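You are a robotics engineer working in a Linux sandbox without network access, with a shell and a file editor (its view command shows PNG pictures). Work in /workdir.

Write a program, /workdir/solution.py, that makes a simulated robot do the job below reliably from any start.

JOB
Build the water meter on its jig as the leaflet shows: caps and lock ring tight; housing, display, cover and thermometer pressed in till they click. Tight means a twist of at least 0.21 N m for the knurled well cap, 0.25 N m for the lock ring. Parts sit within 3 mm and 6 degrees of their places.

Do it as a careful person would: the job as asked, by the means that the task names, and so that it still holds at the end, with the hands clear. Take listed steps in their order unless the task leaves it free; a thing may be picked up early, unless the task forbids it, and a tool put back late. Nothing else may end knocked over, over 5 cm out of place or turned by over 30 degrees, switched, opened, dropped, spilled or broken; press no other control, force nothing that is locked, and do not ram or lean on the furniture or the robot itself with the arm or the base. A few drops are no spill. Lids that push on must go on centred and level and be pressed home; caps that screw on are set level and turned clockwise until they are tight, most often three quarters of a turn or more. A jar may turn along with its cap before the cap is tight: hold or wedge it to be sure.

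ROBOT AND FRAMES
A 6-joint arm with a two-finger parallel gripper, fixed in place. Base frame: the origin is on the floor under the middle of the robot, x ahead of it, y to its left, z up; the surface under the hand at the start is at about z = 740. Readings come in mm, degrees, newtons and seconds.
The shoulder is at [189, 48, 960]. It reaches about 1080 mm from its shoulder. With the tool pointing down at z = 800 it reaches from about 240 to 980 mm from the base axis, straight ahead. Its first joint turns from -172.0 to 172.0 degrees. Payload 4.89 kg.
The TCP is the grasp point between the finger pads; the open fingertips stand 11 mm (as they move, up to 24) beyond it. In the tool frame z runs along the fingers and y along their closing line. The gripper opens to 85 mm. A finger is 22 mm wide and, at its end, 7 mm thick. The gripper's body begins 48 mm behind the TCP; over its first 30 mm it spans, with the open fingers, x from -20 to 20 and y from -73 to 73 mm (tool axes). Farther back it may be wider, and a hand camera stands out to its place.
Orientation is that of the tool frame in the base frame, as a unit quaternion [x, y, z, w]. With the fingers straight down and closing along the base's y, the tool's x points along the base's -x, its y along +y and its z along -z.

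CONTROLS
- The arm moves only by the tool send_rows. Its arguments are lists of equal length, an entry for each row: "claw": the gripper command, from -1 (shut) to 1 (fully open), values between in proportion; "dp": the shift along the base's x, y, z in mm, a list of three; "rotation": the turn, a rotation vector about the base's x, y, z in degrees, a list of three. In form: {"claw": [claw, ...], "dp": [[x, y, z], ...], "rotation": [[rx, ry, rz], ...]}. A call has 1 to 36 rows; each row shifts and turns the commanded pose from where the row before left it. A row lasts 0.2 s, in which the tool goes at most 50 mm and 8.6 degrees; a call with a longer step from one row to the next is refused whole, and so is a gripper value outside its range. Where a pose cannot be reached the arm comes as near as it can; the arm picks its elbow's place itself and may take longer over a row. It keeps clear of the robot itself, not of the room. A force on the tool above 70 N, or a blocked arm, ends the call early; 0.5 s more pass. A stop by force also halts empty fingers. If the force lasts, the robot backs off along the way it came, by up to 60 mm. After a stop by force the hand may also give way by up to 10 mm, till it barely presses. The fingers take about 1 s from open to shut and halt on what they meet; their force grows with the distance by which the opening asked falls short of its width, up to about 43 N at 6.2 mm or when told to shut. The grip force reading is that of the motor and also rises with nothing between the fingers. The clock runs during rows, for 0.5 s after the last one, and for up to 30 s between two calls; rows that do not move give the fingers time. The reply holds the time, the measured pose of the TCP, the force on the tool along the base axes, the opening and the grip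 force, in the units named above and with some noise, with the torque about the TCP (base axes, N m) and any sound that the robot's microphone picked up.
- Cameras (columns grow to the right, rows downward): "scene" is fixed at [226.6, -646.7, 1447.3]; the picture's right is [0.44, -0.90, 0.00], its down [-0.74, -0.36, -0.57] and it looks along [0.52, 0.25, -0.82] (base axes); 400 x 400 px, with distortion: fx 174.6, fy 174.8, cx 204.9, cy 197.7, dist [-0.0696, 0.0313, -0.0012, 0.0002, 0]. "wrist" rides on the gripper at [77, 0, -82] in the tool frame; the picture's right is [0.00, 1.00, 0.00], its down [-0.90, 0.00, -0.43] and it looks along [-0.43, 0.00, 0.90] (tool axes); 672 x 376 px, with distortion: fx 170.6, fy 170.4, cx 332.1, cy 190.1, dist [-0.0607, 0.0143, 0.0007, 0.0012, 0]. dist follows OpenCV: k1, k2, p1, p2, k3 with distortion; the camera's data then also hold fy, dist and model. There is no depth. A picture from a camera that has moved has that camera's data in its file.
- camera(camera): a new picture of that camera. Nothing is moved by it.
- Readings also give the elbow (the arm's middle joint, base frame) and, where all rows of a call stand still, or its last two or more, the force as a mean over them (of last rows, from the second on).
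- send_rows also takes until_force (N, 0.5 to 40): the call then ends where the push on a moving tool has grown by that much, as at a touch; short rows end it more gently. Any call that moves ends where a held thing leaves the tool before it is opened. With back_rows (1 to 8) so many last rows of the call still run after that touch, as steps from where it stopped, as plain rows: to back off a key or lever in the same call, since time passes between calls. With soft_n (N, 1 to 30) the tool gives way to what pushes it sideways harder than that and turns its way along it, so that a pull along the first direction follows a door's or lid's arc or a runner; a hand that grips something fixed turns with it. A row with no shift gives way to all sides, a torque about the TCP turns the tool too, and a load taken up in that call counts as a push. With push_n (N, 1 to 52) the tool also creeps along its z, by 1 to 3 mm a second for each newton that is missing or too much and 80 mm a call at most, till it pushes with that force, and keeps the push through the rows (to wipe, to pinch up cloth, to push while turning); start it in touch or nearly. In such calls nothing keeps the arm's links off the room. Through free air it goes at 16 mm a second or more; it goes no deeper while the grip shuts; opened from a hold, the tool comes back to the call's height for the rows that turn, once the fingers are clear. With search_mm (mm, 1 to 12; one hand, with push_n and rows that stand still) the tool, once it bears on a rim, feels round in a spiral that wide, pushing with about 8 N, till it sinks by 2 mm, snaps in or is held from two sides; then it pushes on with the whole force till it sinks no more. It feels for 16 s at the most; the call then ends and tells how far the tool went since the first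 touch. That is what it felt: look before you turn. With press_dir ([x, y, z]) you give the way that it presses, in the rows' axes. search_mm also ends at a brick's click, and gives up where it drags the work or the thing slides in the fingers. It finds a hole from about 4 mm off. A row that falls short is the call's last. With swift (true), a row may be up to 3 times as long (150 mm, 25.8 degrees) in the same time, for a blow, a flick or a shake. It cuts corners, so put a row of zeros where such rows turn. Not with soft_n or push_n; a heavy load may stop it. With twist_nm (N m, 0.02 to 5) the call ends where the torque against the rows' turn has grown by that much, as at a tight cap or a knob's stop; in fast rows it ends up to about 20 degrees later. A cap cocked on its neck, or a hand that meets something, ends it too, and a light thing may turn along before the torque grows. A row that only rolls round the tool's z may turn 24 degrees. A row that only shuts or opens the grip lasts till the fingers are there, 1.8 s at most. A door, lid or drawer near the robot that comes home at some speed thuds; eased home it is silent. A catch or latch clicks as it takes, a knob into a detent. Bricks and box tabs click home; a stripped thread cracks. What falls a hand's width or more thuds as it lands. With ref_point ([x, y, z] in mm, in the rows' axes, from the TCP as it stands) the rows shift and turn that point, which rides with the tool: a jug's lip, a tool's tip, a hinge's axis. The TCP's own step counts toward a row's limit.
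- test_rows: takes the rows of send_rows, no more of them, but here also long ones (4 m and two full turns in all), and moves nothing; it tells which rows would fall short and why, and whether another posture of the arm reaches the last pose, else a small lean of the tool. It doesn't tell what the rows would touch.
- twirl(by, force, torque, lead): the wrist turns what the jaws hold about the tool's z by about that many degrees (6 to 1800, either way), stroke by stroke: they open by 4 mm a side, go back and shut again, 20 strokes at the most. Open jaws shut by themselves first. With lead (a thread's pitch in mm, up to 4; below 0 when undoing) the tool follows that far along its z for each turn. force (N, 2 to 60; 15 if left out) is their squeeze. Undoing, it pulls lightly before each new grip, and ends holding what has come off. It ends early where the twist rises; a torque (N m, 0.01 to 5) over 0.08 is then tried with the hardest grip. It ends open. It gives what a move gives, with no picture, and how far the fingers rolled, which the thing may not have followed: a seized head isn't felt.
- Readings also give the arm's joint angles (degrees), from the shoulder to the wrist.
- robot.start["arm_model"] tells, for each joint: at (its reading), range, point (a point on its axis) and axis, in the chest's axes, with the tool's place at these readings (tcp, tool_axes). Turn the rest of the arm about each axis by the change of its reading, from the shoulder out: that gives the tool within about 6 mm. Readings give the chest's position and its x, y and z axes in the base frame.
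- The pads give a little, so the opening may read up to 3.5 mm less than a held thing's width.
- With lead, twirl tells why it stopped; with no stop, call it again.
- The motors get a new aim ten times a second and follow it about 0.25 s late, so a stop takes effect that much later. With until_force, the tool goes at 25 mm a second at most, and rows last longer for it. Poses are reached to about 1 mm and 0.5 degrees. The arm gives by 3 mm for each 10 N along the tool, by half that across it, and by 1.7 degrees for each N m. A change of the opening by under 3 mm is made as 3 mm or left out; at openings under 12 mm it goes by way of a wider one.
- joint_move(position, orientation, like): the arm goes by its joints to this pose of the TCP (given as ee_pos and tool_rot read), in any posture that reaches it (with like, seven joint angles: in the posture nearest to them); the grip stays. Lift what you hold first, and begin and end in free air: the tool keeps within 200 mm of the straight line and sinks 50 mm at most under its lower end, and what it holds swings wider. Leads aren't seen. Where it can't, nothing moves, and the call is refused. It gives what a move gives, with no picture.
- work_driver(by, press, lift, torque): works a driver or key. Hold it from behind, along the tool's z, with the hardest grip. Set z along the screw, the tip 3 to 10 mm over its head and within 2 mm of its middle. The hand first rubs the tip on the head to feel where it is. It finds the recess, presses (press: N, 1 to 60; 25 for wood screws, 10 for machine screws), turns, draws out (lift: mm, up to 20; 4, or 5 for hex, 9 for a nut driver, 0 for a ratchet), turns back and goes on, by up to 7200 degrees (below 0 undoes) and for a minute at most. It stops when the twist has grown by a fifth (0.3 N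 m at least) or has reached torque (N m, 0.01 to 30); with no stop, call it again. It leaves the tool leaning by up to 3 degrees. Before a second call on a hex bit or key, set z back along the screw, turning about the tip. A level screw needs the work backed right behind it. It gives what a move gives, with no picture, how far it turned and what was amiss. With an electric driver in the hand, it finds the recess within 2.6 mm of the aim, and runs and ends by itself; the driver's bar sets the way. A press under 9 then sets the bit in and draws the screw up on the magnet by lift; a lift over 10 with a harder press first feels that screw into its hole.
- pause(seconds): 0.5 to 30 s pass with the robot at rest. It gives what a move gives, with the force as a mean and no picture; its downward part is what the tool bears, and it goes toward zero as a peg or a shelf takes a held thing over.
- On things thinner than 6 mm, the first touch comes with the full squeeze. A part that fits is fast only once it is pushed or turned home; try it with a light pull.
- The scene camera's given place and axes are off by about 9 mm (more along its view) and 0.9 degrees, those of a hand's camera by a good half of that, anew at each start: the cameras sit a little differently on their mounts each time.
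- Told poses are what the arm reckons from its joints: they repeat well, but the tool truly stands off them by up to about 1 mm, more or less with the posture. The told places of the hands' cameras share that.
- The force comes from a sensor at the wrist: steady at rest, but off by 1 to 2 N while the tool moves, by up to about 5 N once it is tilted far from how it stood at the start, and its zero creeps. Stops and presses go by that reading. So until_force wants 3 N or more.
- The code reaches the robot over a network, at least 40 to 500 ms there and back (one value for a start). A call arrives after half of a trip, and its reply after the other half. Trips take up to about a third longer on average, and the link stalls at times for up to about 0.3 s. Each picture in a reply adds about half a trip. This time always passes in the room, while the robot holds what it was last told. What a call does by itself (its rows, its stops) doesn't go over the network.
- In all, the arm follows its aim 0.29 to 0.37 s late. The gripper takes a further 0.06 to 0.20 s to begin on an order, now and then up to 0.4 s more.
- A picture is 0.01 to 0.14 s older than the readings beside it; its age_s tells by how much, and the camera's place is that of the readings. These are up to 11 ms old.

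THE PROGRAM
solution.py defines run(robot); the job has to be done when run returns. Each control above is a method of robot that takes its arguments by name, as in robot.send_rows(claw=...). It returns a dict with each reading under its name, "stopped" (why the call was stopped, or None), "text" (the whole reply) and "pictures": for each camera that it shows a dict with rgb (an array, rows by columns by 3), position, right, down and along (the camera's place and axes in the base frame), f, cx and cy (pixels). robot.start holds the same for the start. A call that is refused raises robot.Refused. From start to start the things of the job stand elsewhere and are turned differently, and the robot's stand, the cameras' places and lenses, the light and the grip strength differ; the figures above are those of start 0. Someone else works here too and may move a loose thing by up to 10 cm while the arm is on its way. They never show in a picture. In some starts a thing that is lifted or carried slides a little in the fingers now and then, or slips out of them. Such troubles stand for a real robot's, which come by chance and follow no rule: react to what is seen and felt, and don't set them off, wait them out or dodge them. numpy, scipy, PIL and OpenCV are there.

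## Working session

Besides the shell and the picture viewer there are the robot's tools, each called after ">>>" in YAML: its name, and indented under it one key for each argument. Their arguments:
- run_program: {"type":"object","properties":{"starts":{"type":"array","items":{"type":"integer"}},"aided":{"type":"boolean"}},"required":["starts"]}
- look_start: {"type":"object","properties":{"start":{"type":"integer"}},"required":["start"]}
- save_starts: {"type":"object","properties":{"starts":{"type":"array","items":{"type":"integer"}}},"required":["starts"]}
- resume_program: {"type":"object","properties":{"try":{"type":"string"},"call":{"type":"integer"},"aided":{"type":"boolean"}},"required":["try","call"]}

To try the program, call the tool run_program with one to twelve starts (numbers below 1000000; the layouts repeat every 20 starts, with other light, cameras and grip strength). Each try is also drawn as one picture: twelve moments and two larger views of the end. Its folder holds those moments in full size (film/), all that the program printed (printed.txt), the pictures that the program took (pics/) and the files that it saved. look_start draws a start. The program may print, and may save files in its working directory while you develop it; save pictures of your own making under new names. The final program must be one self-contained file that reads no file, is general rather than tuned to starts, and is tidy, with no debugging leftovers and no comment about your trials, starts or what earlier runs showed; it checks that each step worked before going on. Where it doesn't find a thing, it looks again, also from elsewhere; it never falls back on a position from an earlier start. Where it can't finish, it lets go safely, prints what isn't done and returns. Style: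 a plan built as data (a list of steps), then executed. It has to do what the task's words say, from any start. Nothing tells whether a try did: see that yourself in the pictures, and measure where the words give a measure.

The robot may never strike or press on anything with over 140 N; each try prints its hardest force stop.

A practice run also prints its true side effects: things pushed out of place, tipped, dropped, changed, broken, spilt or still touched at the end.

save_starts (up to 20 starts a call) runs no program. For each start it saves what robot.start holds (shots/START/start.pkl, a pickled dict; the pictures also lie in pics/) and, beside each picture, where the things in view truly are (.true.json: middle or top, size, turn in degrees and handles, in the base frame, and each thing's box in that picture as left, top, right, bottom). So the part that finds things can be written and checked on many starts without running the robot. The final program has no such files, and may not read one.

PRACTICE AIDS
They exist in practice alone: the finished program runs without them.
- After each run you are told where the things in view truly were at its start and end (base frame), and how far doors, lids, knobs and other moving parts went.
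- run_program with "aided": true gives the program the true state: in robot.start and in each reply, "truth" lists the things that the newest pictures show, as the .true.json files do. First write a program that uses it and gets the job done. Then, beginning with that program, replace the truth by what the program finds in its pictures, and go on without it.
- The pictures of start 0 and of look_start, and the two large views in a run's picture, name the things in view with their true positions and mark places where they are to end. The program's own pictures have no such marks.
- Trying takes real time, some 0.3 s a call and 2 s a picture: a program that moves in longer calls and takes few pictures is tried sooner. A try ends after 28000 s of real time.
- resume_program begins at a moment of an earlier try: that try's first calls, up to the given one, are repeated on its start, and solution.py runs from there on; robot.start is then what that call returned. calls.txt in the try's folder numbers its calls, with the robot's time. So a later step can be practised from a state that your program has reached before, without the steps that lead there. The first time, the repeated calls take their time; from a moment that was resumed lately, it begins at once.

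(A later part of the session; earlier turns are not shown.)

```bash
cd /workdir/dev/src; cat d_scene.py
```

```text
# ---------------------------------------------------------------- the scene

# Matches that settle where a thing is from afar and from near, and that do if nothing is better.
SURE, GOOD, FAIR = 0.5, 0.38, 0.22


@dataclass(eq=False)
class Thing:
    kind: Kind
    pose: Pose = None           # None while it is lost or in the hand
    seated: bool = False
    lost_at: list = field(default_factory=list)     # where it was each time that it had to be looked for anew

    @property
    def middle(self):
        return self.pose(Z * self.kind.height / 2)

    def lose(self):
        self.lost_at.append(self.middle)
        self.pose = None

    def losses_near(self, place):
        return sum(np.linalg.norm(place - other) < 15 for other in self.lost_at)


class Find(NamedTuple):
    score: float
    kind: Kind
    pose: Pose
    extent: int = 1             # how many edge points the score rests on

    @property
    def middle(self):
        return self.pose(Z * self.kind.height / 2)

    @property
    def weight(self):
        """Between rival poses, the one that explains more edges has the advantage."""
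        return self.score * self.extent ** (1 / 3)

    def doubted(self, share):
        return self._replace(score=self.score * share)


def best_of(finds):
    return max(finds, key=lambda find: find.score)


def weightiest(finds):
    return max(finds, key=lambda find: find.weight)


class Relief:
    """The heights of things over the bench, on a millimetre grid."""
    HALF = np.array([700, 560])
    BESIDE = 220                # furniture beyond the bench's ends may be that high

    def __init__(self, bench, things):
        self.frame, self.widened = bench, {}
        self.heights = np.full(2 * self.HALF + 1, BENCH_Z + self.BESIDE, np.float32)
        self.heights[self.HALF[0] - BENCH_HALF[0]:self.HALF[0] + BENCH_HALF[0]] = BENCH_Z
        for thing in things:
            points = thing.pose(thing.kind.points())
            np.maximum.at(self.heights, self.cells(points), points[:, 2].astype(np.float32))

    def by_wall(self, *points):
        """Whether a hand or wrist at one of the points could touch the wall behind the bench."""
        return self.frame.inverse(points)[:, 1].max() > WORKING_DEPTH

    def cells(self, points):
        xy = np.clip(self.frame.inverse(points)[..., :2], -self.HALF, self.HALF) + self.HALF
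        return tuple(np.moveaxis(np.round(xy).astype(int), -1, 0))

    def at(self, points, margin):
        """The greatest height within `margin` of each point."""
        if margin not in self.widened:
            shape = cv2.MORPH_ELLIPSE if margin < 10 else cv2.MORPH_RECT
            self.widened[margin] = cv2.dilate(self.heights, cv2.getStructuringElement(shape, (2 * margin + 1,) * 2))
        return self.widened[margin][self.cells(points)]

    def gap(self, points, margin):
        """How far the points could sink before one came within `margin` of a thing's side."""
        return np.min(points[:, 2] - self.at(points, margin))


def nearest_views(views, point, count=4):
    showing = [view for view in views if view.shows(point[None])[0]]
    return sorted(showing, key=lambda view: np.linalg.norm(view.pose.p - point))[:count]


def best_fit(kind, seeds, views, slack=STANDING):
    poses = [fit(kind, seed, views, slack) for seed in seeds]
    return best_of([Find(0, kind, None)] + [Find(match(kind, pose, views), kind, pose) for pose in poses])


def print_contrast(kind, pose, views):
    """Positive where the print on a part's top lies as this pose has it, negative where reversed."""
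    spots = np.c_[kind.marks, np.full(len(kind.marks), kind.height)]
    return np.mean([sign * weight * view.sample(view.rgb, view.project(pose(spots * (sign, sign, 1) + Y * aside)))
                    for view, sign, (aside, weight) in product(views, (1, -1), ((0, 6), (5, -3), (-5, -3)))])


def slot_contrast(kind, pose, views):
    """Positive where the slots in a part's wall lie as this pose has them, negative where reversed."""
    rim, normals = loop(kind.solids[0].half, 1)
    total = 0
    for view, (sign, z) in product(views, ((1, kind.slots), (-1, kind.height - kind.slots))):
        facing = normals @ unit(pose.inverse(view.pose.p) - Z * kind.height / 2) > 0.3
        brightness = view.sample(view.rgb, view.project(pose(rim + Z * z))).mean(1)
        total += sign * np.abs(brightness - np.roll(brightness, 1))[facing].sum()
    return total


def right_end_up(find, views):
    turned = find.kind.slots and slot_contrast(find.kind, find.pose, views) < 0
    return find._replace(pose=find.pose @ find.kind.end_for_end) if turned else find


def slid(find):
    """Poses next to that of a lying part: shifted along and across it, and turned on the ground."""
    kind, pose = find.kind, find.pose
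    along, side = (turn(Z * heading(pose.R[:, 2])) @ way for way in (X, Y))
    shifts = (3 * along, max(6, kind.radius / 4) * along, max(5, kind.radius / 4) * side)
    return [*(pose + sign * shift for shift, sign in product(shifts, (1, -1))),
            *(pose.turned(Z * angle, find.middle) for angle in (-15, 15, 180)),
            pose.turned(Z * 180, pose(Z * np.mean(kind.bulk[0].z)))]


def tipped(find):
    """Poses next to that of a part: tipped to each side, and higher or lower."""
    return [*(find.pose.turned(12 * way, find.middle) for way in (X, -X, Y, -Y)),
            *(find.pose + Z * rise for rise in (-4, 4))]


def find_bench(views):
    """A level frame in the middle of the blue mat, with y pointing away from the robot."""
    grid = level_grid(Pose((600, -200, BENCH_Z)), (1000, 1100), 10)
    mat = np.max([view.sample(view.paint("mat") & view.clear, view.project(grid)) for view in views], 0)
    finds = []
    for yaw in range(0, 180, 3):
        xy = level_grid(Pose(yaw=-yaw), (700, 700), 10)[..., :2]
        border = sum(weight * inside(np.add(BENCH_HALF, more), xy)
                     for more, weight in ((0, 1), (-120, -0.6), (60, -0.3)))
        scores = cv2.filter2D(mat, -1, np.float32(border), borderType=cv2.BORDER_CONSTANT)
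        finds.append(Find(scores.max(), None, Pose(grid.reshape(-1, 3)[scores.argmax()], yaw=yaw)))
    bench = best_of(finds).pose
    return bench if bench.R[:, 1] @ bench.p > 0 else bench @ Pose(yaw=180)


def find_jig(views, bench):
    seeds = propose(JIG.solids[0], views, bench, (260, 260), np.arange(-24, 25, 4), 5, 3)
    return best_fit(JIG, seeds, views, Slack((9, 9, 0), (0, 0, 5)))


class Scene:
    """What is known to be on the bench."""

    def __init__(self, bench):
        self.bench = bench
        self.jig = Thing(JIG, bench @ Pose((0, -60, 0)))
        self.trays, self.stands, self.parts = [], [], []
        self.leaflet = None

    @property
    def frame(self):
        return Pose((*self.jig.pose.p[:2], BENCH_Z), self.jig.pose.R)

    def relief(self, without=None):
        leaflet = [Thing(LEAFLET, self.leaflet @ Pose(X * aside)) for aside in (-60, 60) if self.leaflet]
        things = (self.jig, *self.trays, *leaflet, *self.stands, *self.parts)
        return Relief(self.bench, [thing for thing in things if thing.pose and thing is not without])

    def ground(self, point):
        """The height of the tray, the jig's plate or the bench under a point."""
        floors = [(tray.kind.solids[1], tray.pose) for tray in self.trays] + [(JIG.solids[0], self.jig.pose)]
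        return BENCH_Z + sum(floor.z[1] for floor, pose in floors if inside(floor.half, pose.inverse(point)[:2]))

    def cover(self, point, without=None):
        """The things near a point, which may hide something there."""
        return [(thing.kind.solids, thing.pose) for thing in (self.jig, *self.stands, *self.parts) if thing.pose
                and thing is not without and np.linalg.norm(thing.middle - point) < thing.kind.radius + 70]

    def find_furniture(self, views):
        """Looks for the trays and the leaflet. Tells whether it found them."""
        finds = []
        for kind, side in ((WHITE_TRAY, 1), (DARK_TRAY, -1)):
            top = kind.solids[0]._replace(top=kind.solids[1].top, hole=())
            seeds = propose(top, views, self.frame @ Pose((300 * side, -60, 0)), (270, 230),
                            np.arange(-30, 31, 2), 3, 3)
            finds.append(best_fit(kind, seeds, views))
        seeds = propose(Solid((LEAFLET.solids[0].half[0], 20), (0, 0), "light"), views,
                        self.frame @ Pose((0, 130, 0)), (450, 80), np.arange(-10, 11, 1), 3, 3)
        seeds = [seed @ Pose((0, -20, 0), turn(X * LEAFLET_LEAN)) for seed in seeds]
        leaflet = best_fit(LEAFLET, seeds, views, Slack((20, 9, 0), (0, 0, 3))).pose
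        if not leaflet or min(find.score for find in finds) < FAIR / 2:
            return False
        self.trays, self.leaflet = [Thing(find.kind, find.pose) for find in finds], leaflet
        return True

    def is_free(self, kind, pose):
        """Whether a thing could be there: on the bench, not behind the leaflet and not cutting into another."""
        x, y, _ = self.bench.inverse(pose.p)
        if not inside(np.subtract(BENCH_HALF, 12), (x, y)) or y > WORKING_DEPTH:
            return False
        along, _, before = self.leaflet.inverse(pose.p)
        if abs(along) < LEAFLET.solids[0].half[0] - 20 and before < 3:
            return False
        points, normals, _ = skin(kind.solids, 3)
        points = pose(points - 2 * normals)
        return all(np.mean(distance(solids, place.inverse(points)) < -0.5) < 0.03
                   for solids, place in self.cover(pose.p))

    def judged(self, kind, pose, views, slack, without=None):
        """A pose fitted to the pictures nearest to it, with its match.

        Unless it is that of a known part (`without`), it is doubted where little of it shows.
        """
        views = nearest_views(views, pose(Z * kind.height / 2))
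        if not views:
            return Find(0, kind, pose)
        cover = self.cover(pose.p, without)
        pose = fit(kind, pose, views, slack, cover=cover)
        if kind.marks and pose.tilt < 60 and print_contrast(kind, pose, views) < -0.015:
            pose = pose @ Pose(yaw=180)
        marks = agreement(kind, pose, views, cover)
        sightings = len(marks) / kind.extent if without is None else len(views) + 1 / 3
        return Find(marks.mean() * min(1, 0.4 + 0.3 * sightings), kind, pose, len(marks))

    def free_poses(self, kind, poses, count):
        return islice((pose for pose in poses if self.is_free(kind, pose)), count)

    def grounded(self, pose):
        return pose + Z * (self.ground(pose.p) - pose.p[2])

    def upright_finds(self, kind, views, frame, half):
        for stand in {0, -kind.stand.z[0] if kind.stand else 0}:
            seeds = propose(kind.solids[0], views, frame + Z * (stand or 3), half, kind.yaws, 40)
            for seed in self.free_poses(kind, seeds if stand else map(self.grounded, seeds), 6):
                find = self.judged(kind, seed, views, STANDING)
                yield find
                if FAIR / 2 < find.score < (1 if kind.period else SURE):
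                    leaning = self.judged(kind, find.pose, views, LOOSE)
                    if leaning.pose.tilt > 3:
                        yield leaning.doubted(0.92 if kind.period else 0.75)

    def toppled_finds(self, kind, views, frame, half):
        for topple, solid in product(kind.topples, kind.bulk):
            resting = kind.resting(topple)
            points = resting(skin((solid,), 1.2)[0])
            low, high = points.min(0), points.max(0)
            middle, is_round = (low + high) / 2, topple == UPSIDE_DOWN and not kind.period
            widest = high[2] if is_round or kind.period and topple[0] % 90 == 0 else middle[2]
            shadow = Solid(tuple((high - low)[:2 - is_round] / 2), (0, widest), solid.side)
            seeds = propose(shadow, views, frame + 3 * Z, half, np.arange(0, 1 if is_round else 180, 10), 30)
            poses = (self.grounded(seed) @ Pose(yaw=yaw) @ (resting - middle * (1, 1, 0))
                     for seed, yaw in product(seeds, (0, 180)[:2 - is_round]))
            for pose in self.free_poses(kind, poses, 4 if is_round else 10):
                yield self.judged(kind, pose, views, STANDING).doubted(0.9)

    def perched_finds(self, kind, views, frame, half):
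        """Upright or askew on top of the jig and what is built on it."""
        top = max(thing.pose.p[2] + thing.kind.height for thing in (self.jig, *self.parts) if thing.pose)
        for rise in np.arange(20, top - BENCH_Z + 6, 7):
            for seed in propose(kind.solids[0], views, frame + Z * rise, half, kind.yaws, 2):
                find = self.judged(kind, seed, views, LOOSE)
                if find.score > FAIR / 2:
                    yield self.judged(kind, find.pose, views, LOOSE).doubted(0.85)

    def improved(self, find, views, neighbours, slack, without=None):
        """Fits a part anew from neighbouring poses, for as long as that helps."""
        find = self.judged(find.kind, find.pose, views, slack, without)
        for _ in range(4):
            better = weightiest(self.judged(find.kind, pose, views, slack, without) for pose in neighbours(find))
            if better.weight < 1.02 * find.weight:
                break
            find = better
        return find

    def or_leaning(self, find, views, without=None):
        """The find, or the same part leaning on something if the pictures clearly prefer that."""
        if find.score < FAIR / 3:
            return find
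        leaning = self.improved(find, views, tipped, LOOSE, without)
        angle = angle_between(leaning.pose.R[:, 2], find.pose.R[:, 2])
        return weightiest([find, leaning.doubted(0.85)]) if angle > 3 or leaning.score > 1.5 * find.score else find

    def best_apart(self, finds):
        """Of the finds that are possible, the weightiest at each spot; the best of these first."""
        finds = [find for find in finds if self.is_free(find.kind, find.pose)]
        return sorted((find for find in finds if find is weightiest(
            rival for rival in finds if np.linalg.norm(rival.middle - find.middle) < 13)), key=lambda f: -f.score)

    def inspect(self, kind, place, views):
        """How the part lies at each spot near that place where close pictures may show one."""
        frame, half = Pose((*place[:2], BENCH_Z), self.frame.R), (36 + kind.radius,) * 2
        finds = list(self.upright_finds(kind, views, frame, half)) if kind.stands else []
        if distance(JIG.solids[1:], self.jig.pose.inverse(np.r_[place[:2], BENCH_Z + 30])) < 45:
            finds += self.perched_finds(kind, views, frame, half)
        toppled = sorted(self.toppled_finds(kind, views, frame, half), key=lambda find: -find.score)
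        finds += [self.improved(find, views, slid, STANDING).doubted(0.9) for find in toppled[:4]]
        for find in finds[:] if UPSIDE_DOWN in kind.topples else ():
            if find.score > FAIR and abs(find.pose.R[2, 2]) > 0.98:
                spot = self.grounded(Pose(find.middle, yaw=find.pose.yaw))
                poses = [spot @ kind.end_for_end] + [spot] * kind.stands
                finds += [self.judged(kind, pose, views, STANDING) for pose in poses]
        finds += [self.or_leaning(find, views) for find in self.best_apart(finds)[:2]]
        return [right_end_up(find, views) for find in self.best_apart(dict.fromkeys(finds))]

    def lost(self, kind):
        return [thing for thing in self.parts if thing.kind is kind and not thing.pose]

    def lost_kinds(self):
        return list(dict.fromkeys(thing.kind for thing in self.parts if not thing.pose))

    def trust(self, find):
        """A find's score, but a weak one at a place where its kind has been lost twice."""
        losses = sum(part.losses_near(find.middle) for part in self.lost(find.kind))
        return min(find.score, (GOOD + FAIR) / 2) if losses > 1 else find.score

    def assign(self, finds, least):
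        """Gives the best finds to lost parts of their kinds."""
        for find in sorted(finds, key=self.trust, reverse=True):
            _, kind, pose, _ = find
            if self.trust(find) > least and self.lost(kind) and self.is_free(kind, pose):
                self.lost(kind)[0].pose = pose
                if kind.stand and abs(pose.p[2] + kind.stand.z[0] - BENCH_Z) < 2:
                    self.stands.append(Thing(Kind("stand", (kind.stand,)), pose))

    def leads(self, finds, count):
        """The places of the best few finds that lie apart and are not taken."""
        leads = []
        for find in sorted(finds, key=self.trust, reverse=True):
            promising = find.score > max([FAIR] + [self.trust(lead) for lead in leads]) / 3
            apart = all(np.linalg.norm(find.middle - lead.middle) > 25 for lead in leads)
            if promising and apart and self.is_free(find.kind, find.pose):
                leads.append(find)
        return [lead.middle for lead in leads[:count]]
```

```bash
cd /workdir/dev/src; cat e_arm.py f_grasps.py h_plan.py
```

```text
# ---------------------------------------------------------------- the arm

FINGERS_DOWN = np.diag([-1.0, 1.0, -1.0])
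TOLD_MOUNT = Pose((77, 0, -82), turn(Y * -25.47) @ turn(Z * 90))
SHOULDER = np.array([60, 0, 960])
REACH = (190, 800)          # from the shoulder to the forearm's end


def pointing(yaw, tilt=0):
    """A hand orientation: yaw 0 has the camera on the -x side, and a positive tilt lowers it."""
    return turn(Z * yaw) @ turn(Y * -tilt) @ FINGERS_DOWN


def yaw_and_lean(R):
    """Splits a hand orientation into a turn about the vertical and a lean that follows it."""
    axis = np.cross(-Z, R[:, 2])
    lean = unit(axis) * angle_between(-Z, R[:, 2])
    return heading((turn(-lean) @ R @ FINGERS_DOWN)[:, 0]), lean


class Posture:
    """How the arm stands for a pose of the hand: its first and last joint, and the wrist's links."""

    def __init__(self, hand):
        wrist = hand(Z * -242)
        out = wrist - SHOULDER
        self.swing = heading(out) - np.degrees(np.arcsin(133.3 / max(np.hypot(*out[:2]), 134)))
        across = turn(Z * self.swing) @ Y
        link = unit(np.cross(hand.R[:, 2], across))
        self.roll = angle_between(-link, hand.R[:, 0])
        self.joints = np.array([wrist, wrist - 100 * link, wrist - 100 * link - 133.3 * across])
        self.stretch = np.linalg.norm(self.joints[-1] - SHOULDER)


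class Arm:
    """Moves the hand and keeps the newest readings."""

    def __init__(self, robot):
        self.robot = robot
        self.wrist_camera = Camera()
        self.clicked = self.holding = False
        self.note(robot.start)
        self.aim, self.opening, self.idle_force = self.pose, self.width, 0

    def note(self, reading):
        self.reading = reading
        self.pose = Pose(reading["ee_pos"], Rotation.from_quat(reading["tool_rot"]).as_matrix())
        self.width, self.roll = reading["width"], reading["joint angles"][6]
        self.clicked |= any(sound in reading["text"].partition("heard")[2] for sound in ("snap", "click"))

    @staticmethod
    def path(start, goal, step):
        """Poses from start to goal, turning the way that keeps the last joint within its range."""
        (yaw, lean), (last_yaw, last_lean) = yaw_and_lean(start.R), yaw_and_lean(goal.R)
        turning = wrap(last_yaw - yaw)
        if abs(turning) > 15:
            swing, last_swing = Posture(start).swing, Posture(goal).swing
            turning = last_swing + wrap(last_yaw - last_swing) - swing - wrap(yaw - swing)
        angle = abs(turning) + np.linalg.norm(last_lean - lean)
        count = int(np.ceil(max(np.linalg.norm(goal.p - start.p) / step, angle / 8, 1)))
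        return [Pose(start.p + s * (goal.p - start.p),
                     turn(lean + s * (last_lean - lean)) @ pointing(yaw + s * turning))
                for s in np.arange(1, count + 1) / count]

    def send(self, poses, **options):
        """Runs through the poses, a row each. Tells whether something stopped it early."""
        for first in range(0, len(poses), 36):
            chain = [self.aim, *poses[first:first + 36]]
            try:
                self.note(self.robot.send_rows(
                    claw=[float(np.clip(self.opening / 42.5 - 1, -1, 1))] * (len(chain) - 1),
                    dp=[(b.p - a.p).tolist() for a, b in zip(chain, chain[1:])],
                    rotation=[turn_of(b.R @ a.R.T).tolist() for a, b in zip(chain, chain[1:])], **options))
            except self.robot.Refused as refusal:
                raise Trouble(f"a move was refused ({refusal})")
            self.aim = chain[-1]
            if self.reading["stopped"] or "out of reach" in self.reading["text"]:
                self.aim = self.pose
                if self.holding and "left the tool" in (self.reading["stopped"] or ""):
                    self.holding = False
                    raise Trouble("it slipped out of the fingers")
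                return True
        return False

    def follow(self):
        """Draws the reckoned aim toward the measured pose, so that errors don't add up."""
        miss = self.pose.p - self.aim.p
        share = 0.6 if np.linalg.norm(miss) < 1.2 else 1
        self.aim = self.aim.turned(0.5 * turn_of(self.pose.R @ self.aim.R.T), self.aim.p) + share * miss

    def move(self, *goals):
        poses = []
        for goal in goals:
            poses += self.path(poses[-1] if poses else self.aim, goal, 40)
        if self.send(poses + poses[-1:]):
            if "out of reach" in self.reading["text"]:
                raise OutOfReach("it is out of the arm's reach")
            raise Trouble(f"the arm was stopped ({self.reading['stopped']})")
        self.follow()
        self.idle_force = self.reading["ft_force"][2]

    def feel(self, shift, force=4, step=2):
        """Moves until it touches something with that force. Tells whether it did."""
        return self.send(self.path(self.aim, self.aim + shift, step), until_force=force)

    def push(self, force, rows=8, **options):
        self.send([self.aim] * rows, push_n=float(np.clip(force + self.idle_force, 1, 52)),
                  press_dir=[0, 0, -1], **options)
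        self.aim = self.pose

    def grip(self, opening):
        self.opening = opening
        self.send([self.aim] * 3)

    def open(self, more):
        self.holding = False
        self.grip(self.width + more)
        self.follow()

    def look(self):
        view = View(self.robot.camera(camera="wrist")["pictures"]["wrist"], self.wrist_camera, width=self.width)
        view.hand = view.told @ TOLD_MOUNT.inverse
        return view


# ---------------------------------------------------------------- choosing grasps

BITE = 4                    # how far the fingertips reach past the spot that they hold
SHALLOW_BITE = 1            # where there is no room for more
PAD_SPOTS = ((0, 0), (7, 2.3), (-7, 2.3))       # how far aside on the pads that spot may lie, with the cost
STEEPEST = 66               # the hand's greatest lean
# Room round the fingers, the most first: (opening beyond the part's width, margin outside, cost).
LEEWAYS = ((14, 6, 0), (10, 4, 1), (7, 2, 3), (5, 1, 7), (2.5, 1, 16))
# The costs of setting a part down once more on its way, and of a shallow grasp.
DETOURS = {"seat": 0, "standing": 7, "lying": 12}
SHALLOW_COST = 12


class Grasp(NamedTuple):
    cost: float
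    held: Pose              # the part in the tool frame
    width: float


class Stance(NamedTuple):
    """A pose of the hand round a part, with the opening that there is room for."""
    cost: float = np.inf
    hand: Pose = None
    opening: float = 0


class Move(NamedTuple):
    cost: float = np.inf
    grasp: Grasp = None
    pick: Stance = None
    place: Stance = None


@lru_cache(maxsize=None)
def grasps(kind, shallow, straight):
    """The ways of holding a part, the best first; with `straight`, only those along its axis."""
    result = []
    for rank, hold in enumerate(kind.holds):
        leans = (0,) if straight else range(-135, 136, 15)
        spots, yaws = PAD_SPOTS[:1] if straight else PAD_SPOTS, (0, 180) if kind.marks else (0,)
        for lean, (aside, penalty), yaw in product((0,) if hold.turn == ENDWISE else leans, spots, yaws):
            pad = Pose((aside, 0, tip_depth(hold.width) - (SHALLOW_BITE if shallow else BITE)))
            hand = Pose(Z * hold.level, turn(hold.turn) @ pointing(yaw, lean)) @ pad.inverse
            if distance(kind.solids, hand(hand_points(hold.width + 3))).min() > 0.3:
                result.append(Grasp(2 * rank + penalty + abs(lean) / 20, hand.inverse, hold.width))
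    return sorted(result, key=lambda grasp: grasp.cost)


def twins(kind, pose):
    """The poses that put a part in the same place, as far as it matters."""
    if not kind.period:
        axis = pose.R[:, 2]
        level = unit(np.cross(Z, axis) + 1e-6 * np.cross(axis, X))
        pose = Pose(pose.p, np.c_[np.cross(level, axis), level, axis])
    return [pose @ Pose(yaw=yaw) for yaw in range(0, 360, 360 if kind.marks else kind.period or 15)]


def awkwardness(hand, relief):
    """What a pose of the hand costs for its leans and its turn; infinite if the arm can't take it."""
    lean, slope = angle_between(hand.R[:, 2], -Z), abs(hand.R[2, 1])
    if lean > STEEPEST or slope > 0.45:
        return np.inf
    posture, lifted = Posture(hand), Posture(hand + 90 * Z)
    if not (REACH[0] < posture.stretch < REACH[1] and lifted.stretch < REACH[1] + 8 and posture.roll < 155):
        return np.inf
    if relief.by_wall(hand.p, *posture.joints) or relief.gap(posture.joints, 50) < 55:
        return np.inf
    return (lean / 25) ** 2 + 10 * slope + (posture.roll / 110) ** 2


def best_stance(grasp, poses, relief, limit=np.inf, shunned=()):
    """The best stance, if one costs less than `limit`, for holding a part in one of the poses."""
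    hands = [pose @ grasp.held.inverse for pose in poses]
    costs = [awkwardness(hand, relief) + sum(8 for R in shunned if np.linalg.norm(turn_of(hand.R @ R.T)) < 40)
             for hand in hands]
    best = Stance()
    for index, (more, margin, penalty) in product(np.argsort(costs), LEEWAYS):
        if costs[index] + penalty < min(best.cost, limit):
            opening = min(85, grasp.width + more)
            if all(relief.gap(hands[index](hand_points(width)), margin) > 0.6 for width in (opening, grasp.width)):
                best = Stance(costs[index] + penalty, hands[index], opening)
    return best


def best_move(options, starts, goals, relief, limit, shunned):
    """The cheapest of the grasps that has room both at one of the starts and at one of the goals."""
    best = Move(limit)
    for grasp in options:
        if grasp.cost < best.cost:
            pick = best_stance(grasp, starts, relief, best.cost - grasp.cost, shunned)
            if pick.hand:
                place = best_stance(grasp, goals, relief, best.cost - grasp.cost - pick.cost)
                if place.hand:
                    best = Move(grasp.cost + pick.cost + place.cost, grasp, pick, place)
    return best


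def parking_poses(kind, frame, relief):
    """Poses on the free bench in front of the jig: standing ones, and ones lying along the pipe."""
    spots = level_grid(frame @ Pose((0, -140, 0)), (80, 50), 10).reshape(-1, 3)
    crowding = sum(relief.at(spots, margin) - BENCH_Z for margin in (20, 35, 50, 65))
    spot = Pose(spots[np.argmin(crowding + np.linalg.norm(spots - spots.mean(0), axis=1) / 20)], frame.R)
    yaws = range(-90, 91, 30) if kind.marks else range(0, 360, 15)
    standing = [spot @ Pose(yaw=yaw) for yaw in yaws if kind.stands]
    rests = [kind.resting(sign * np.array(topple)) for topple in kind.topples if topple != UPSIDE_DOWN
             for sign in ((1, -1) if kind.marks else (1,))]
    lying = [pose for rest, yaw in product(rests, (-20, 0, 20, 160, 180, 200))
             for pose in twins(kind, spot @ Pose(yaw=yaw - heading(rest.R[:, 2])) @ rest)]
    return {"standing": standing, "lying": lying}


# ---------------------------------------------------------------- the job

PLAN = [
    Step(STRAINER, (-56, 0, 26.3)),
    Step(CARTRIDGE, (56, 0, 26.3)),
    Step(CAP, (-56, 0, 45), "screw", 6, twist=0.21, any_grasp=False),
    Step(CAP, (56, 0, 45), "screw", 6, twist=0.21, any_grasp=False),
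    Step(CHAMBER, (0, 0, 34)),
    Step(IMPELLER, (0, 0, 39.1)),
    Step(SEAL, (0, 0, 62.4), any_grasp=False),
    Step(MAGNET, (0, 0, 84.4)),
    Step(BELL, (0, 0, 67.3)),
    Step(LOCK_RING, (0, 0, 54), "screw", 6, twist=0.25, any_grasp=False),
    Step(SHIELD, (0, 0, 80.2)),
    Step(HOUSING, (0, 0, 80.2), "click", 1.2, any_grasp=False),
    Step(CELL, (0, 27.2, 84.2)),
    Step(CELL, (0, -27.2, 84.2)),
    Step(BOARD, (0, 0, 111.4), any_grasp=False),
    Step(DISPLAY, (0, 0, 113.6), "click", 7.5, any_grasp=False),
    Step(THERMOMETER, (81.2, 0, 44.5), "click", 1.3),
    Step(COVER, (0, 0, 96.3), "click", 1.4, any_grasp=False),
]


def run(robot):
    fitter, to_do = Fitter(robot), list(PLAN)
    try:
        fitter.take_bearings([step.kind for step in PLAN])
        while to_do:
            fitter.install(to_do[0])
            to_do.pop(0)
    except Trouble as trouble:
        print(f"Stopped: {trouble}.")
    try:
        if fitter.scene:
            fitter.stand_clear()
    except Trouble as trouble:
        print(f"While standing clear: {trouble}.")
    print("Not done: " + ", ".join(step.kind.name for step in to_do) if to_do else "The water meter is built.")
```

```bash
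cd /workdir/dev/src; cat g_fitter.py
```

```text
# ---------------------------------------------------------------- looking about

HEADROOM = 14               # kept under the hand and its load on the way
TALLEST = 62                # no loose part is taller

# Places of the camera in the jig's frame, each with the hand's turn and tilt.
OVERVIEWS = ((0, -110, 350), (0, -30, 260), (-150, -150, 350), (150, -150, 350), (0, 60, 400))
JIG_VIEWS = ((50, -50, 185, 60, 0), (60, -90, 140, 40, 30), (0, -10, 180, 0, 0),
             (-60, -90, 140, -40, 30), (-50, -50, 185, -60, 0))
SWEEPS = (
    ((150, -180, 205, 0, 0), (350, -180, 205, 0, 0), (350, -30, 205, 0, 0), (150, -30, 205, 0, 0), *JIG_VIEWS,
     (-150, -30, 205, 0, 0), (-350, -30, 205, 0, 0), (-350, -180, 205, 0, 0), (-150, -180, 205, 0, 0)),
    (*((x, -190, 190, -70, 0) for x in (-450, -270, -90, 90, 270)),
     *((x, -10, 190, 70, 0) for x in (440, 270, 90, -90, -270))))


class Scout:
    """Takes the hand about over the bench, and finds things there."""

    def __init__(self, robot):
        self.arm = Arm(robot)
        self.scene = None
        self.load = self.held = None        # the part in the hand, and its pose in the tool frame
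        self.leeway = 0                     # how much the fingers may open where they set it down

    def needed_height(self, hand, relief, opening):
        """How high the hand has to be there to clear everything, also a part that has been moved."""
        points = [hand_points(round(width)) for width in (self.arm.width, opening)]
        if self.load:
            points.append(self.held(self.load.kind.points(3)))
        points = hand(np.vstack(points))
        return hand.p[2] - min(relief.gap(points, 20) - HEADROOM, points[:, 2].min() - BENCH_Z - TALLEST)

    def travel(self, goal, opening=None):
        """Goes straight up, over whatever is in the way, and straight down to the goal."""
        arm, relief = self.arm, self.scene.relief()
        route = [arm.aim, *arm.path(arm.aim, goal, 30)]
        heights = maximum_filter([max(pose.p[2], self.needed_height(pose, relief, opening or arm.width))
                                  for pose in route], 3, mode="nearest")
        heights = np.minimum(np.maximum.accumulate(heights), np.maximum.accumulate(heights[::-1])[::-1])
        route = [Pose((*pose.p[:2], height), pose.R) for pose, height in zip(route, heights)]
        if heights[0] > arm.aim.p[2] + 3:
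            arm.move(route[0])
        arm.opening = opening or arm.opening
        arm.move(*route[1:])
        if heights[-1] > goal.p[2] + 3:
            arm.move(goal)

    def look_from(self, x, y, z, yaw=0, tilt=0):
        """A picture from that place in the jig's frame, or from as near as the hand can get."""
        R = self.scene.frame.R @ pointing(90 + yaw, tilt)
        hand = Pose(self.scene.frame((x, y, z)) - R @ TOLD_MOUNT.p, R)
        relief = self.scene.relief()
        for _ in range(40):
            hand += Z * max(0, self.needed_height(hand, relief, 85) - hand.p[2])
            excess = Posture(hand).stretch - np.clip(Posture(hand).stretch, REACH[0] + 50, REACH[1] - 15)
            if excess:
                hand -= (excess + np.sign(excess)) * unit((hand.p - SHOULDER) * (1, 1, 0))
            elif relief.by_wall(hand.p, *Posture(hand).joints):
                hand -= 15 * relief.frame.R[:, 1]
            else:
                break
        with suppress(OutOfReach):
            self.travel(hand, 85)
        return self.arm.look()

    def look_round(self, point):
        """Close pictures of a point from three sides."""
        spot = self.scene.frame.inverse(point)
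        return [self.look_from(*(spot + turn(Z * yaw) @ (0, -65, 90)), yaw, 30) for yaw in (-70, 0, 70)]

    def take_bearings(self, kinds):
        """Finds the jig, the camera's true mount, the trays and the parts."""
        arm = self.arm
        pictures = arm.reading["pictures"]
        bench = find_bench([View(pictures["scene"], Camera()), View(pictures["wrist"], arm.wrist_camera)])
        self.scene = scene = Scene(bench)
        for place in OVERVIEWS:
            jig = find_jig([self.look_from(*place)], bench)
            if jig.score > GOOD:
                break
        else:
            raise Trouble("the jig is not in sight")
        scene.jig.pose, views = jig.pose, []
        for sweep in SWEEPS:
            views += [self.look_from(*place) for place in sweep]
            calibrate(arm.wrist_camera, [scene.jig], views, (8, 6, 5, 4, 4, 3, 3, 2, 2, 1.5, 1))
            if scene.find_furniture(views):
                break
        else:
            raise Trouble("the trays and the leaflet are not all in sight")
        calibrate(arm.wrist_camera, [scene.jig, *scene.trays], views, (2, 1.5, 1, 1))
        scene.parts = [Thing(kind) for kind in (*kinds, HOLDER)]
        scene.assign([find for kind in scene.lost_kinds() if kind.stands
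                      for find in scene.upright_finds(kind, views, scene.bench, BENCH_HALF)], SURE)
        hunches = self.search(scene.lost_kinds(), views, scene.bench, BENCH_HALF)
        self.search_bench([kind for kind in scene.lost_kinds() if kind.holds], SWEEPS[1:], hunches)

    def search(self, kinds, views, frame, half):
        """Takes a close look where the pictures hint at lost parts. Gives all that it made out there."""
        scene, close = self.scene, []
        for kind in filter(scene.lost, kinds):
            hints = [*(scene.upright_finds(kind, views, frame, half) if kind.stands else ()),
                     *scene.toppled_finds(kind, views, frame, half)]
            for place in scene.leads(hints, 2 + len(scene.lost(kind))):
                if scene.lost(kind):
                    close += scene.inspect(kind, place, self.look_round(place))
                    scene.assign([find for find in close if find.pose.tilt < 45], SURE)
            scene.assign(close, GOOD)
        return close

    def search_bench(self, kinds, sweeps, hunches):
        """Searches the whole bench; for what stays lost, the best of the weak finds has to do."""
        for sweep in sweeps:
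            if any(map(self.scene.lost, kinds)):
                views = [self.look_from(*place) for place in sweep]
                hunches = hunches + self.search(kinds, views, self.scene.bench, BENCH_HALF)
        self.scene.assign(hunches, FAIR)


# ---------------------------------------------------------------- fitting parts

ATTEMPTS = 10
GENTLE = 4.5                # the jaws are asked for this much less than the part's width
STROKE = 135                # the last joint turns this far to either side when screwing
LEAD = 2 / 360              # the threads' advance per degree
SEATED = Slack((0.7, 0.7, 3), (2, 2, 2))
IN_HAND = Slack((0.5, 0.5, 0.3), (0, 0, 0))


class Step(NamedTuple):
    kind: Kind
    seat: tuple                 # where the part's foot ends, in the jig's frame
    fastening: str = ""         # "screw", "click", or nothing for a part that is just set in
    travel: float = 0           # how far the fastening takes it down from where it first rests
    twist: float = 0            # N m at which it counts as tight
    any_grasp: bool = True      # whether a leaning hand may fit it


class Fitter(Scout):
    """Fetches parts and fits them."""

    def seat(self, step):
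        return self.scene.frame @ Pose(step.seat)

    def install(self, step):
        loose = [part for part in self.scene.parts if part.kind is step.kind and not part.seated]
        part, shunned, searches = max(loose, key=lambda part: bool(part.pose)), [], 0
        for _ in range(ATTEMPTS):
            try:
                self.free_hand()
                self.locate(part, step)
                self.arm.clicked = False
                if not self.is_in_seat(part.pose, step, step.travel):
                    self.insert(step, self.fetch(part, step, shunned))
                {"screw": self.screw, "click": self.click, "": self.let_go}[step.fastening](step)
                self.check(part, step)
                return
            except Trouble as trouble:
                print(f"{step.kind.name}: {trouble}")
                searches += isinstance(trouble, Lost)
                if searches == 2:
                    break
                if part.pose and self.is_in_seat(part.pose, step, step.travel):
                    part.lose()
        raise Trouble(f"the {step.kind.name} could not be fitted")

    def is_in_seat(self, pose, step, above=0):
        kind, seat = step.kind, self.seat(step)
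        offset = pose(Z * kind.height / 2) - seat(Z * kind.height / 2)
        askew = max(pose.tilt, abs(wrap(pose.yaw - seat.yaw, kind.period or 1)))
        return np.hypot(*offset[:2]) < 2.5 and -2.5 < offset[2] < above + 2.2 and askew < 6

    def sight_in_seat(self, part, step, views):
        """How the part sits in or on its seat."""
        find = best_of(self.scene.judged(step.kind, self.seat(step) + Z * above, views, SEATED, part)
                       for above in {0, step.travel})
        plain = len(views) == 1 or self.is_in_seat(find.pose, step)
        return find if plain else self.scene.or_leaning(find, views, part)

    def locate(self, part, step):
        """Looks for a lost part: in its seat, round its last place, then all over the bench."""
        scene, kind, hunches = self.scene, part.kind, []
        if not part.pose and part.lost_at:
            place = np.r_[part.lost_at[-1][:2], scene.relief().at(part.lost_at[-1], 10) + 10]
            views = self.look_round(place)
            find = self.sight_in_seat(part, step, views)
            hunches = scene.inspect(kind, place, views)
            if find.score > max([GOOD] + [hunch.score for hunch in hunches]):
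                part.pose = find.pose
            scene.assign(hunches, GOOD)
            hunches += self.search([kind], views, Pose((*place[:2], BENCH_Z), scene.frame.R), (130, 130))
        if not part.pose:
            self.search_bench([kind], SWEEPS, hunches)
        if not part.pose:
            raise Lost(f"the {kind.name} is nowhere in sight")

    def plan(self, part, step, shunned, done):
        """The next move and its sort: to the seat, or to a free spot from which to take it anew.

        No sort of move that is in `done` is made twice.
        """
        kind, relief = part.kind, self.scene.relief(part)
        goals = {"seat": twins(kind, self.seat(step)), **parking_poses(kind, self.scene.frame, relief)}
        best, least = None, np.inf
        for shallow, way in product((False, True), goals):
            extra = DETOURS[way] + SHALLOW_COST * shallow
            if (shallow, way) not in done:
                options = grasps(kind, shallow, way == "seat" and not step.any_grasp)
                move = best_move(options, twins(kind, part.pose), goals[way], relief, least - extra, shunned)
                if move.grasp:
                    best, least = (move, (shallow, way)), move.cost + extra
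        if not best:
            part.lose()
            raise Trouble("there is no room to take it")
        return best

    def fetch(self, part, step, shunned):
        """Takes the part in a grasp that suits its seat. Gives the move that is planned for it."""
        done = []
        for _ in range(8):
            move, (shallow, way) = self.plan(part, step, shunned, done)
            try:
                taken = self.pick(part, move, shunned)
            except OutOfReach:
                shunned.append(move.pick.hand.R)
                raise
            if taken and way == "seat":
                return move
            if taken:
                self.park(move.place)
                done += [(False, way), (shallow, way)]
        raise Trouble("no grasp suits its seat")

    def pick(self, part, move, shunned):
        """Takes a last look at the part and grips it. Tells if it did, or the plan needs renewing."""
        arm, kind, hand, expected = self.arm, part.kind, move.pick.hand, part.pose
        up = unit(Z - hand.R[2, 1] * hand.R[:, 1])
        depth = expected(kind.points())[:, 2].max() - hand(hand_points(move.pick.opening))[:, 2].min()
        self.travel(hand + up * (depth + 18), move.pick.opening)
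        slack = STANDING if expected.tilt < 1 else Slack((2, 2, 0.5), (1, 1, 4))
        find = self.scene.judged(kind, expected, [arm.look()], slack, part)
        if find.score < FAIR / min(2, 1 + part.losses_near(find.middle)):
            part.lose()
            raise Trouble("it is not where it was")
        part.pose, change = find.pose, find.pose @ expected.inverse
        if np.linalg.norm(change(hand.p) - hand.p) > 3 or np.linalg.norm(turn_of(change.R)) > 8:
            return False
        hand = change @ hand
        arm.move(hand + up * (depth + 3))
        arm.feel(hand.p - arm.aim.p - Z * (1.5 if expected.tilt > 45 else 0), 5, 4)
        reached = arm.pose.p[2] - hand.p[2] < 1.8
        if reached:
            arm.grip(max(0, move.grasp.width - GENTLE))
        if not reached or abs(arm.width - move.grasp.width) > 2.5:
            arm.grip(move.pick.opening)
            arm.move(hand + up * (depth + 18))
            shunned.append(hand.R)
            part.lose()
            raise Trouble("the fingers did not close on it" if reached else "something is in the fingers' way")
        self.load, part.pose, arm.holding = part, None, True
        self.held = move.grasp.held + (hand.p - arm.pose.p) @ hand.R * (1, 0, 1)
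        return True

    def lower(self, goal):
        """Brings the load over its goal and feels it down. Tells whether it came to rest."""
        kind = self.load.kind
        below = self.scene.relief().at(level_grid(Pose(goal.p), (kind.radius + 3,) * 2, 2), 1).max()
        lift = max(0, below - goal(kind.points())[:, 2].min()) + 10
        self.travel(goal @ self.held.inverse + Z * lift)
        return self.arm.feel(-Z * (lift + 5), step=3)

    def allow_for_slide(self, slide):
        """Looks whether the load has slid that far down in the fingers, and notes it if so."""
        view, kind = self.arm.look(), self.load.kind
        cover = [(hand_solids(view.width)[:-2], view.hand), *self.scene.cover(view.hand(self.held.p))]
        poses = [view.hand @ self.held - Z * down for down in (0, slide)]
        firm, slid = (match(kind, fit(kind, pose, [view], IN_HAND, (1.5, 1), cover), [view], cover) for pose in poses)
        if slid > max(firm + 0.05, FAIR):
            self.held = view.hand.inverse @ poses[1]

    def load_height(self, goal):
        return (self.arm.pose @ self.held).p[2] - goal.p[2]

    def insert(self, step, move):
        """Sets the load into its seat, feeling for the way in if it catches on a rim."""
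        arm, goal = self.arm, move.place.hand @ move.grasp.held
        self.leeway, arm.clicked = move.place.opening - move.grasp.width, False
        if not self.lower(goal):
            raise Trouble("nothing was felt where it should rest")
        for force, options in ((6, {"soft_n": 1}), (8, {"search_mm": 4}), (6, {"soft_n": 1}), (0, None)):
            if 1.5 < self.load_height(goal) - step.travel < 15:
                self.allow_for_slide(self.load_height(goal) - step.travel)
            if force and self.load_height(goal) > step.travel + 1.5:
                arm.push(force, 12, **options)
        if self.load_height(goal) > step.travel + 2.2:
            raise Trouble("it does not go in")

    def park(self, stance):
        """Sets the load down on the bench and looks how it has come to lie."""
        part, self.leeway = self.load, 14
        self.lower(stance.hand @ self.held)
        self.let_go()
        place = part.middle
        part.lose()
        self.scene.assign(self.scene.inspect(part.kind, place, self.look_round(place)), FAIR)
        if not part.pose:
            raise Trouble("it did not stay where it was set down")

    def let_go(self, step=None):
        arm = self.arm
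        if self.load:
            if arm.reading["ft_force"][2] - arm.idle_force > 4:
                arm.push(2)
            self.load.pose, self.load = arm.pose @ self.held, None
            arm.open(self.leeway)

    def free_hand(self):
        """After a failure: parks a part that is still held, or notes where it was lost."""
        part, arm = self.load, self.arm
        if part and arm.holding and arm.width > arm.opening + 2.5:
            relief = self.scene.relief()
            for goals in parking_poses(part.kind, self.scene.frame, relief).values():
                stance = best_stance(Grasp(0, self.held, round(arm.width)), goals, relief)
                if stance.hand:
                    return self.park(stance)
            raise Trouble("there is no room to set it down")
        if part:
            part.pose, self.load = arm.pose @ self.held, None
            part.lose()

    def screw(self, step):
        """Turns a cap or ring clockwise, stroke by stroke, until it is tight."""
        arm, seat, hold = self.arm, self.seat(step), step.kind.holds[0]
        hand = seat + Z * (step.travel + hold.level + 1 - BITE + tip_depth(hold.width))
        hand.R = pointing(Posture(Pose(hand.p, FINGERS_DOWN)).swing + STROKE)
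        holding, free = bool(self.load), step.travel / LEAD - 70
        if holding:
            arm.grip(0)
            arm.push(5, soft_n=1)
            self.load.pose, self.load = seat + Z * step.travel, None
        else:
            free = 0
            self.travel(hand, hold.width + 9)
        for stroke in range(8):
            if stroke or not holding:
                arm.move(hand)
                arm.grip(0)
            try:
                start, roll, room = arm.aim, arm.roll, STROKE + 5 - arm.roll
                fast = np.arange(0, max(1, min(free, room)), 15)
                angles = np.r_[fast[1:], np.arange(fast[-1] + 2, room, 2) if free < room else []]
                stopped = arm.send([start.turned(-Z * angle, seat.p) - Z * angle * LEAD for angle in angles],
                                   twist_nm=1.3 * step.twist)
                free -= arm.roll - roll
                if stopped and self.tighten(step, seat):
                    return
            finally:
                arm.open(9)
        raise Trouble("it does not get tight")

    def tighten(self, step, seat):
        """Turns on in small steps. Tells whether it bore well over the twist that is asked for."""
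        arm, twists = self.arm, [0]
        while len(twists) < 16 and np.mean(twists[-2:]) < 2 * step.twist and arm.roll < 170:
            arm.send([arm.aim.turned(-Z * 40 / step.kind.radius, seat.p)] * 3)
            twists.append(arm.reading["ft_torque"][2])
        return np.convolve(twists, (0.5, 0.5)).max() > 1.5 * step.twist

    def click(self, step):
        """Presses a part home: while holding it, and if that is not enough, from above."""
        arm, top = self.arm, step.kind.solids[0]
        if self.load:
            arm.grip(0)
            if step.travel > 3 and not arm.clicked:
                self.enter_socket()
            self.press((14, 22, 28, 34))
            self.let_go()
        if not arm.clicked:
            opening = 2 * top.half[-1] - 8
            hand = Pose(self.seat(step)(Z * (top.z[1] + tip_depth(opening))), self.scene.frame.R @ pointing(180))
            self.travel(hand + Z * (step.travel + 10), opening)
            arm.feel(-Z * (step.travel + 14))
            self.press((25, 35, 45, 52))
            arm.push(2)
        if not arm.clicked:
            print(f"{step.kind.name}: no click was heard")

    def enter_socket(self):
        """A long plug yields to a light push unless it stands on the socket's rim: then it feels for the way in."""
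        arm, rim = self.arm, self.arm.pose.p[2]
        for options in ({}, {"search_mm": 3}, {"search_mm": 5}):
            arm.push(19, **options)
            if arm.pose.p[2] < rim - 1:
                return
        raise Trouble("it does not enter its socket")

    def press(self, forces):
        for force in forces:
            if not self.arm.clicked:
                self.arm.push(force)

    def check(self, part, step):
        """Looks whether the part sits in its place; if it doesn't seem to, again from three sides."""
        self.arm.move(self.arm.aim + Z * 45)
        find = self.sight_in_seat(part, step, [self.arm.look()])
        if find.score < (GOOD + FAIR) / 2 or not self.is_in_seat(find.pose, step):
            find = self.sight_in_seat(part, step, self.look_round(part.middle))
        if find.score < FAIR:
            part.lose()
            raise Trouble("it is not in its seat")
        part.pose = find.pose
        if not self.is_in_seat(find.pose, step):
            raise Trouble("it does not sit right")
        part.pose, part.seated = self.seat(step), True

    def stand_clear(self):
        self.free_hand()
        R = self.scene.frame.R @ pointing(90)
        self.travel(Pose(self.scene.frame((0, -200, 260)), R), 85)
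```

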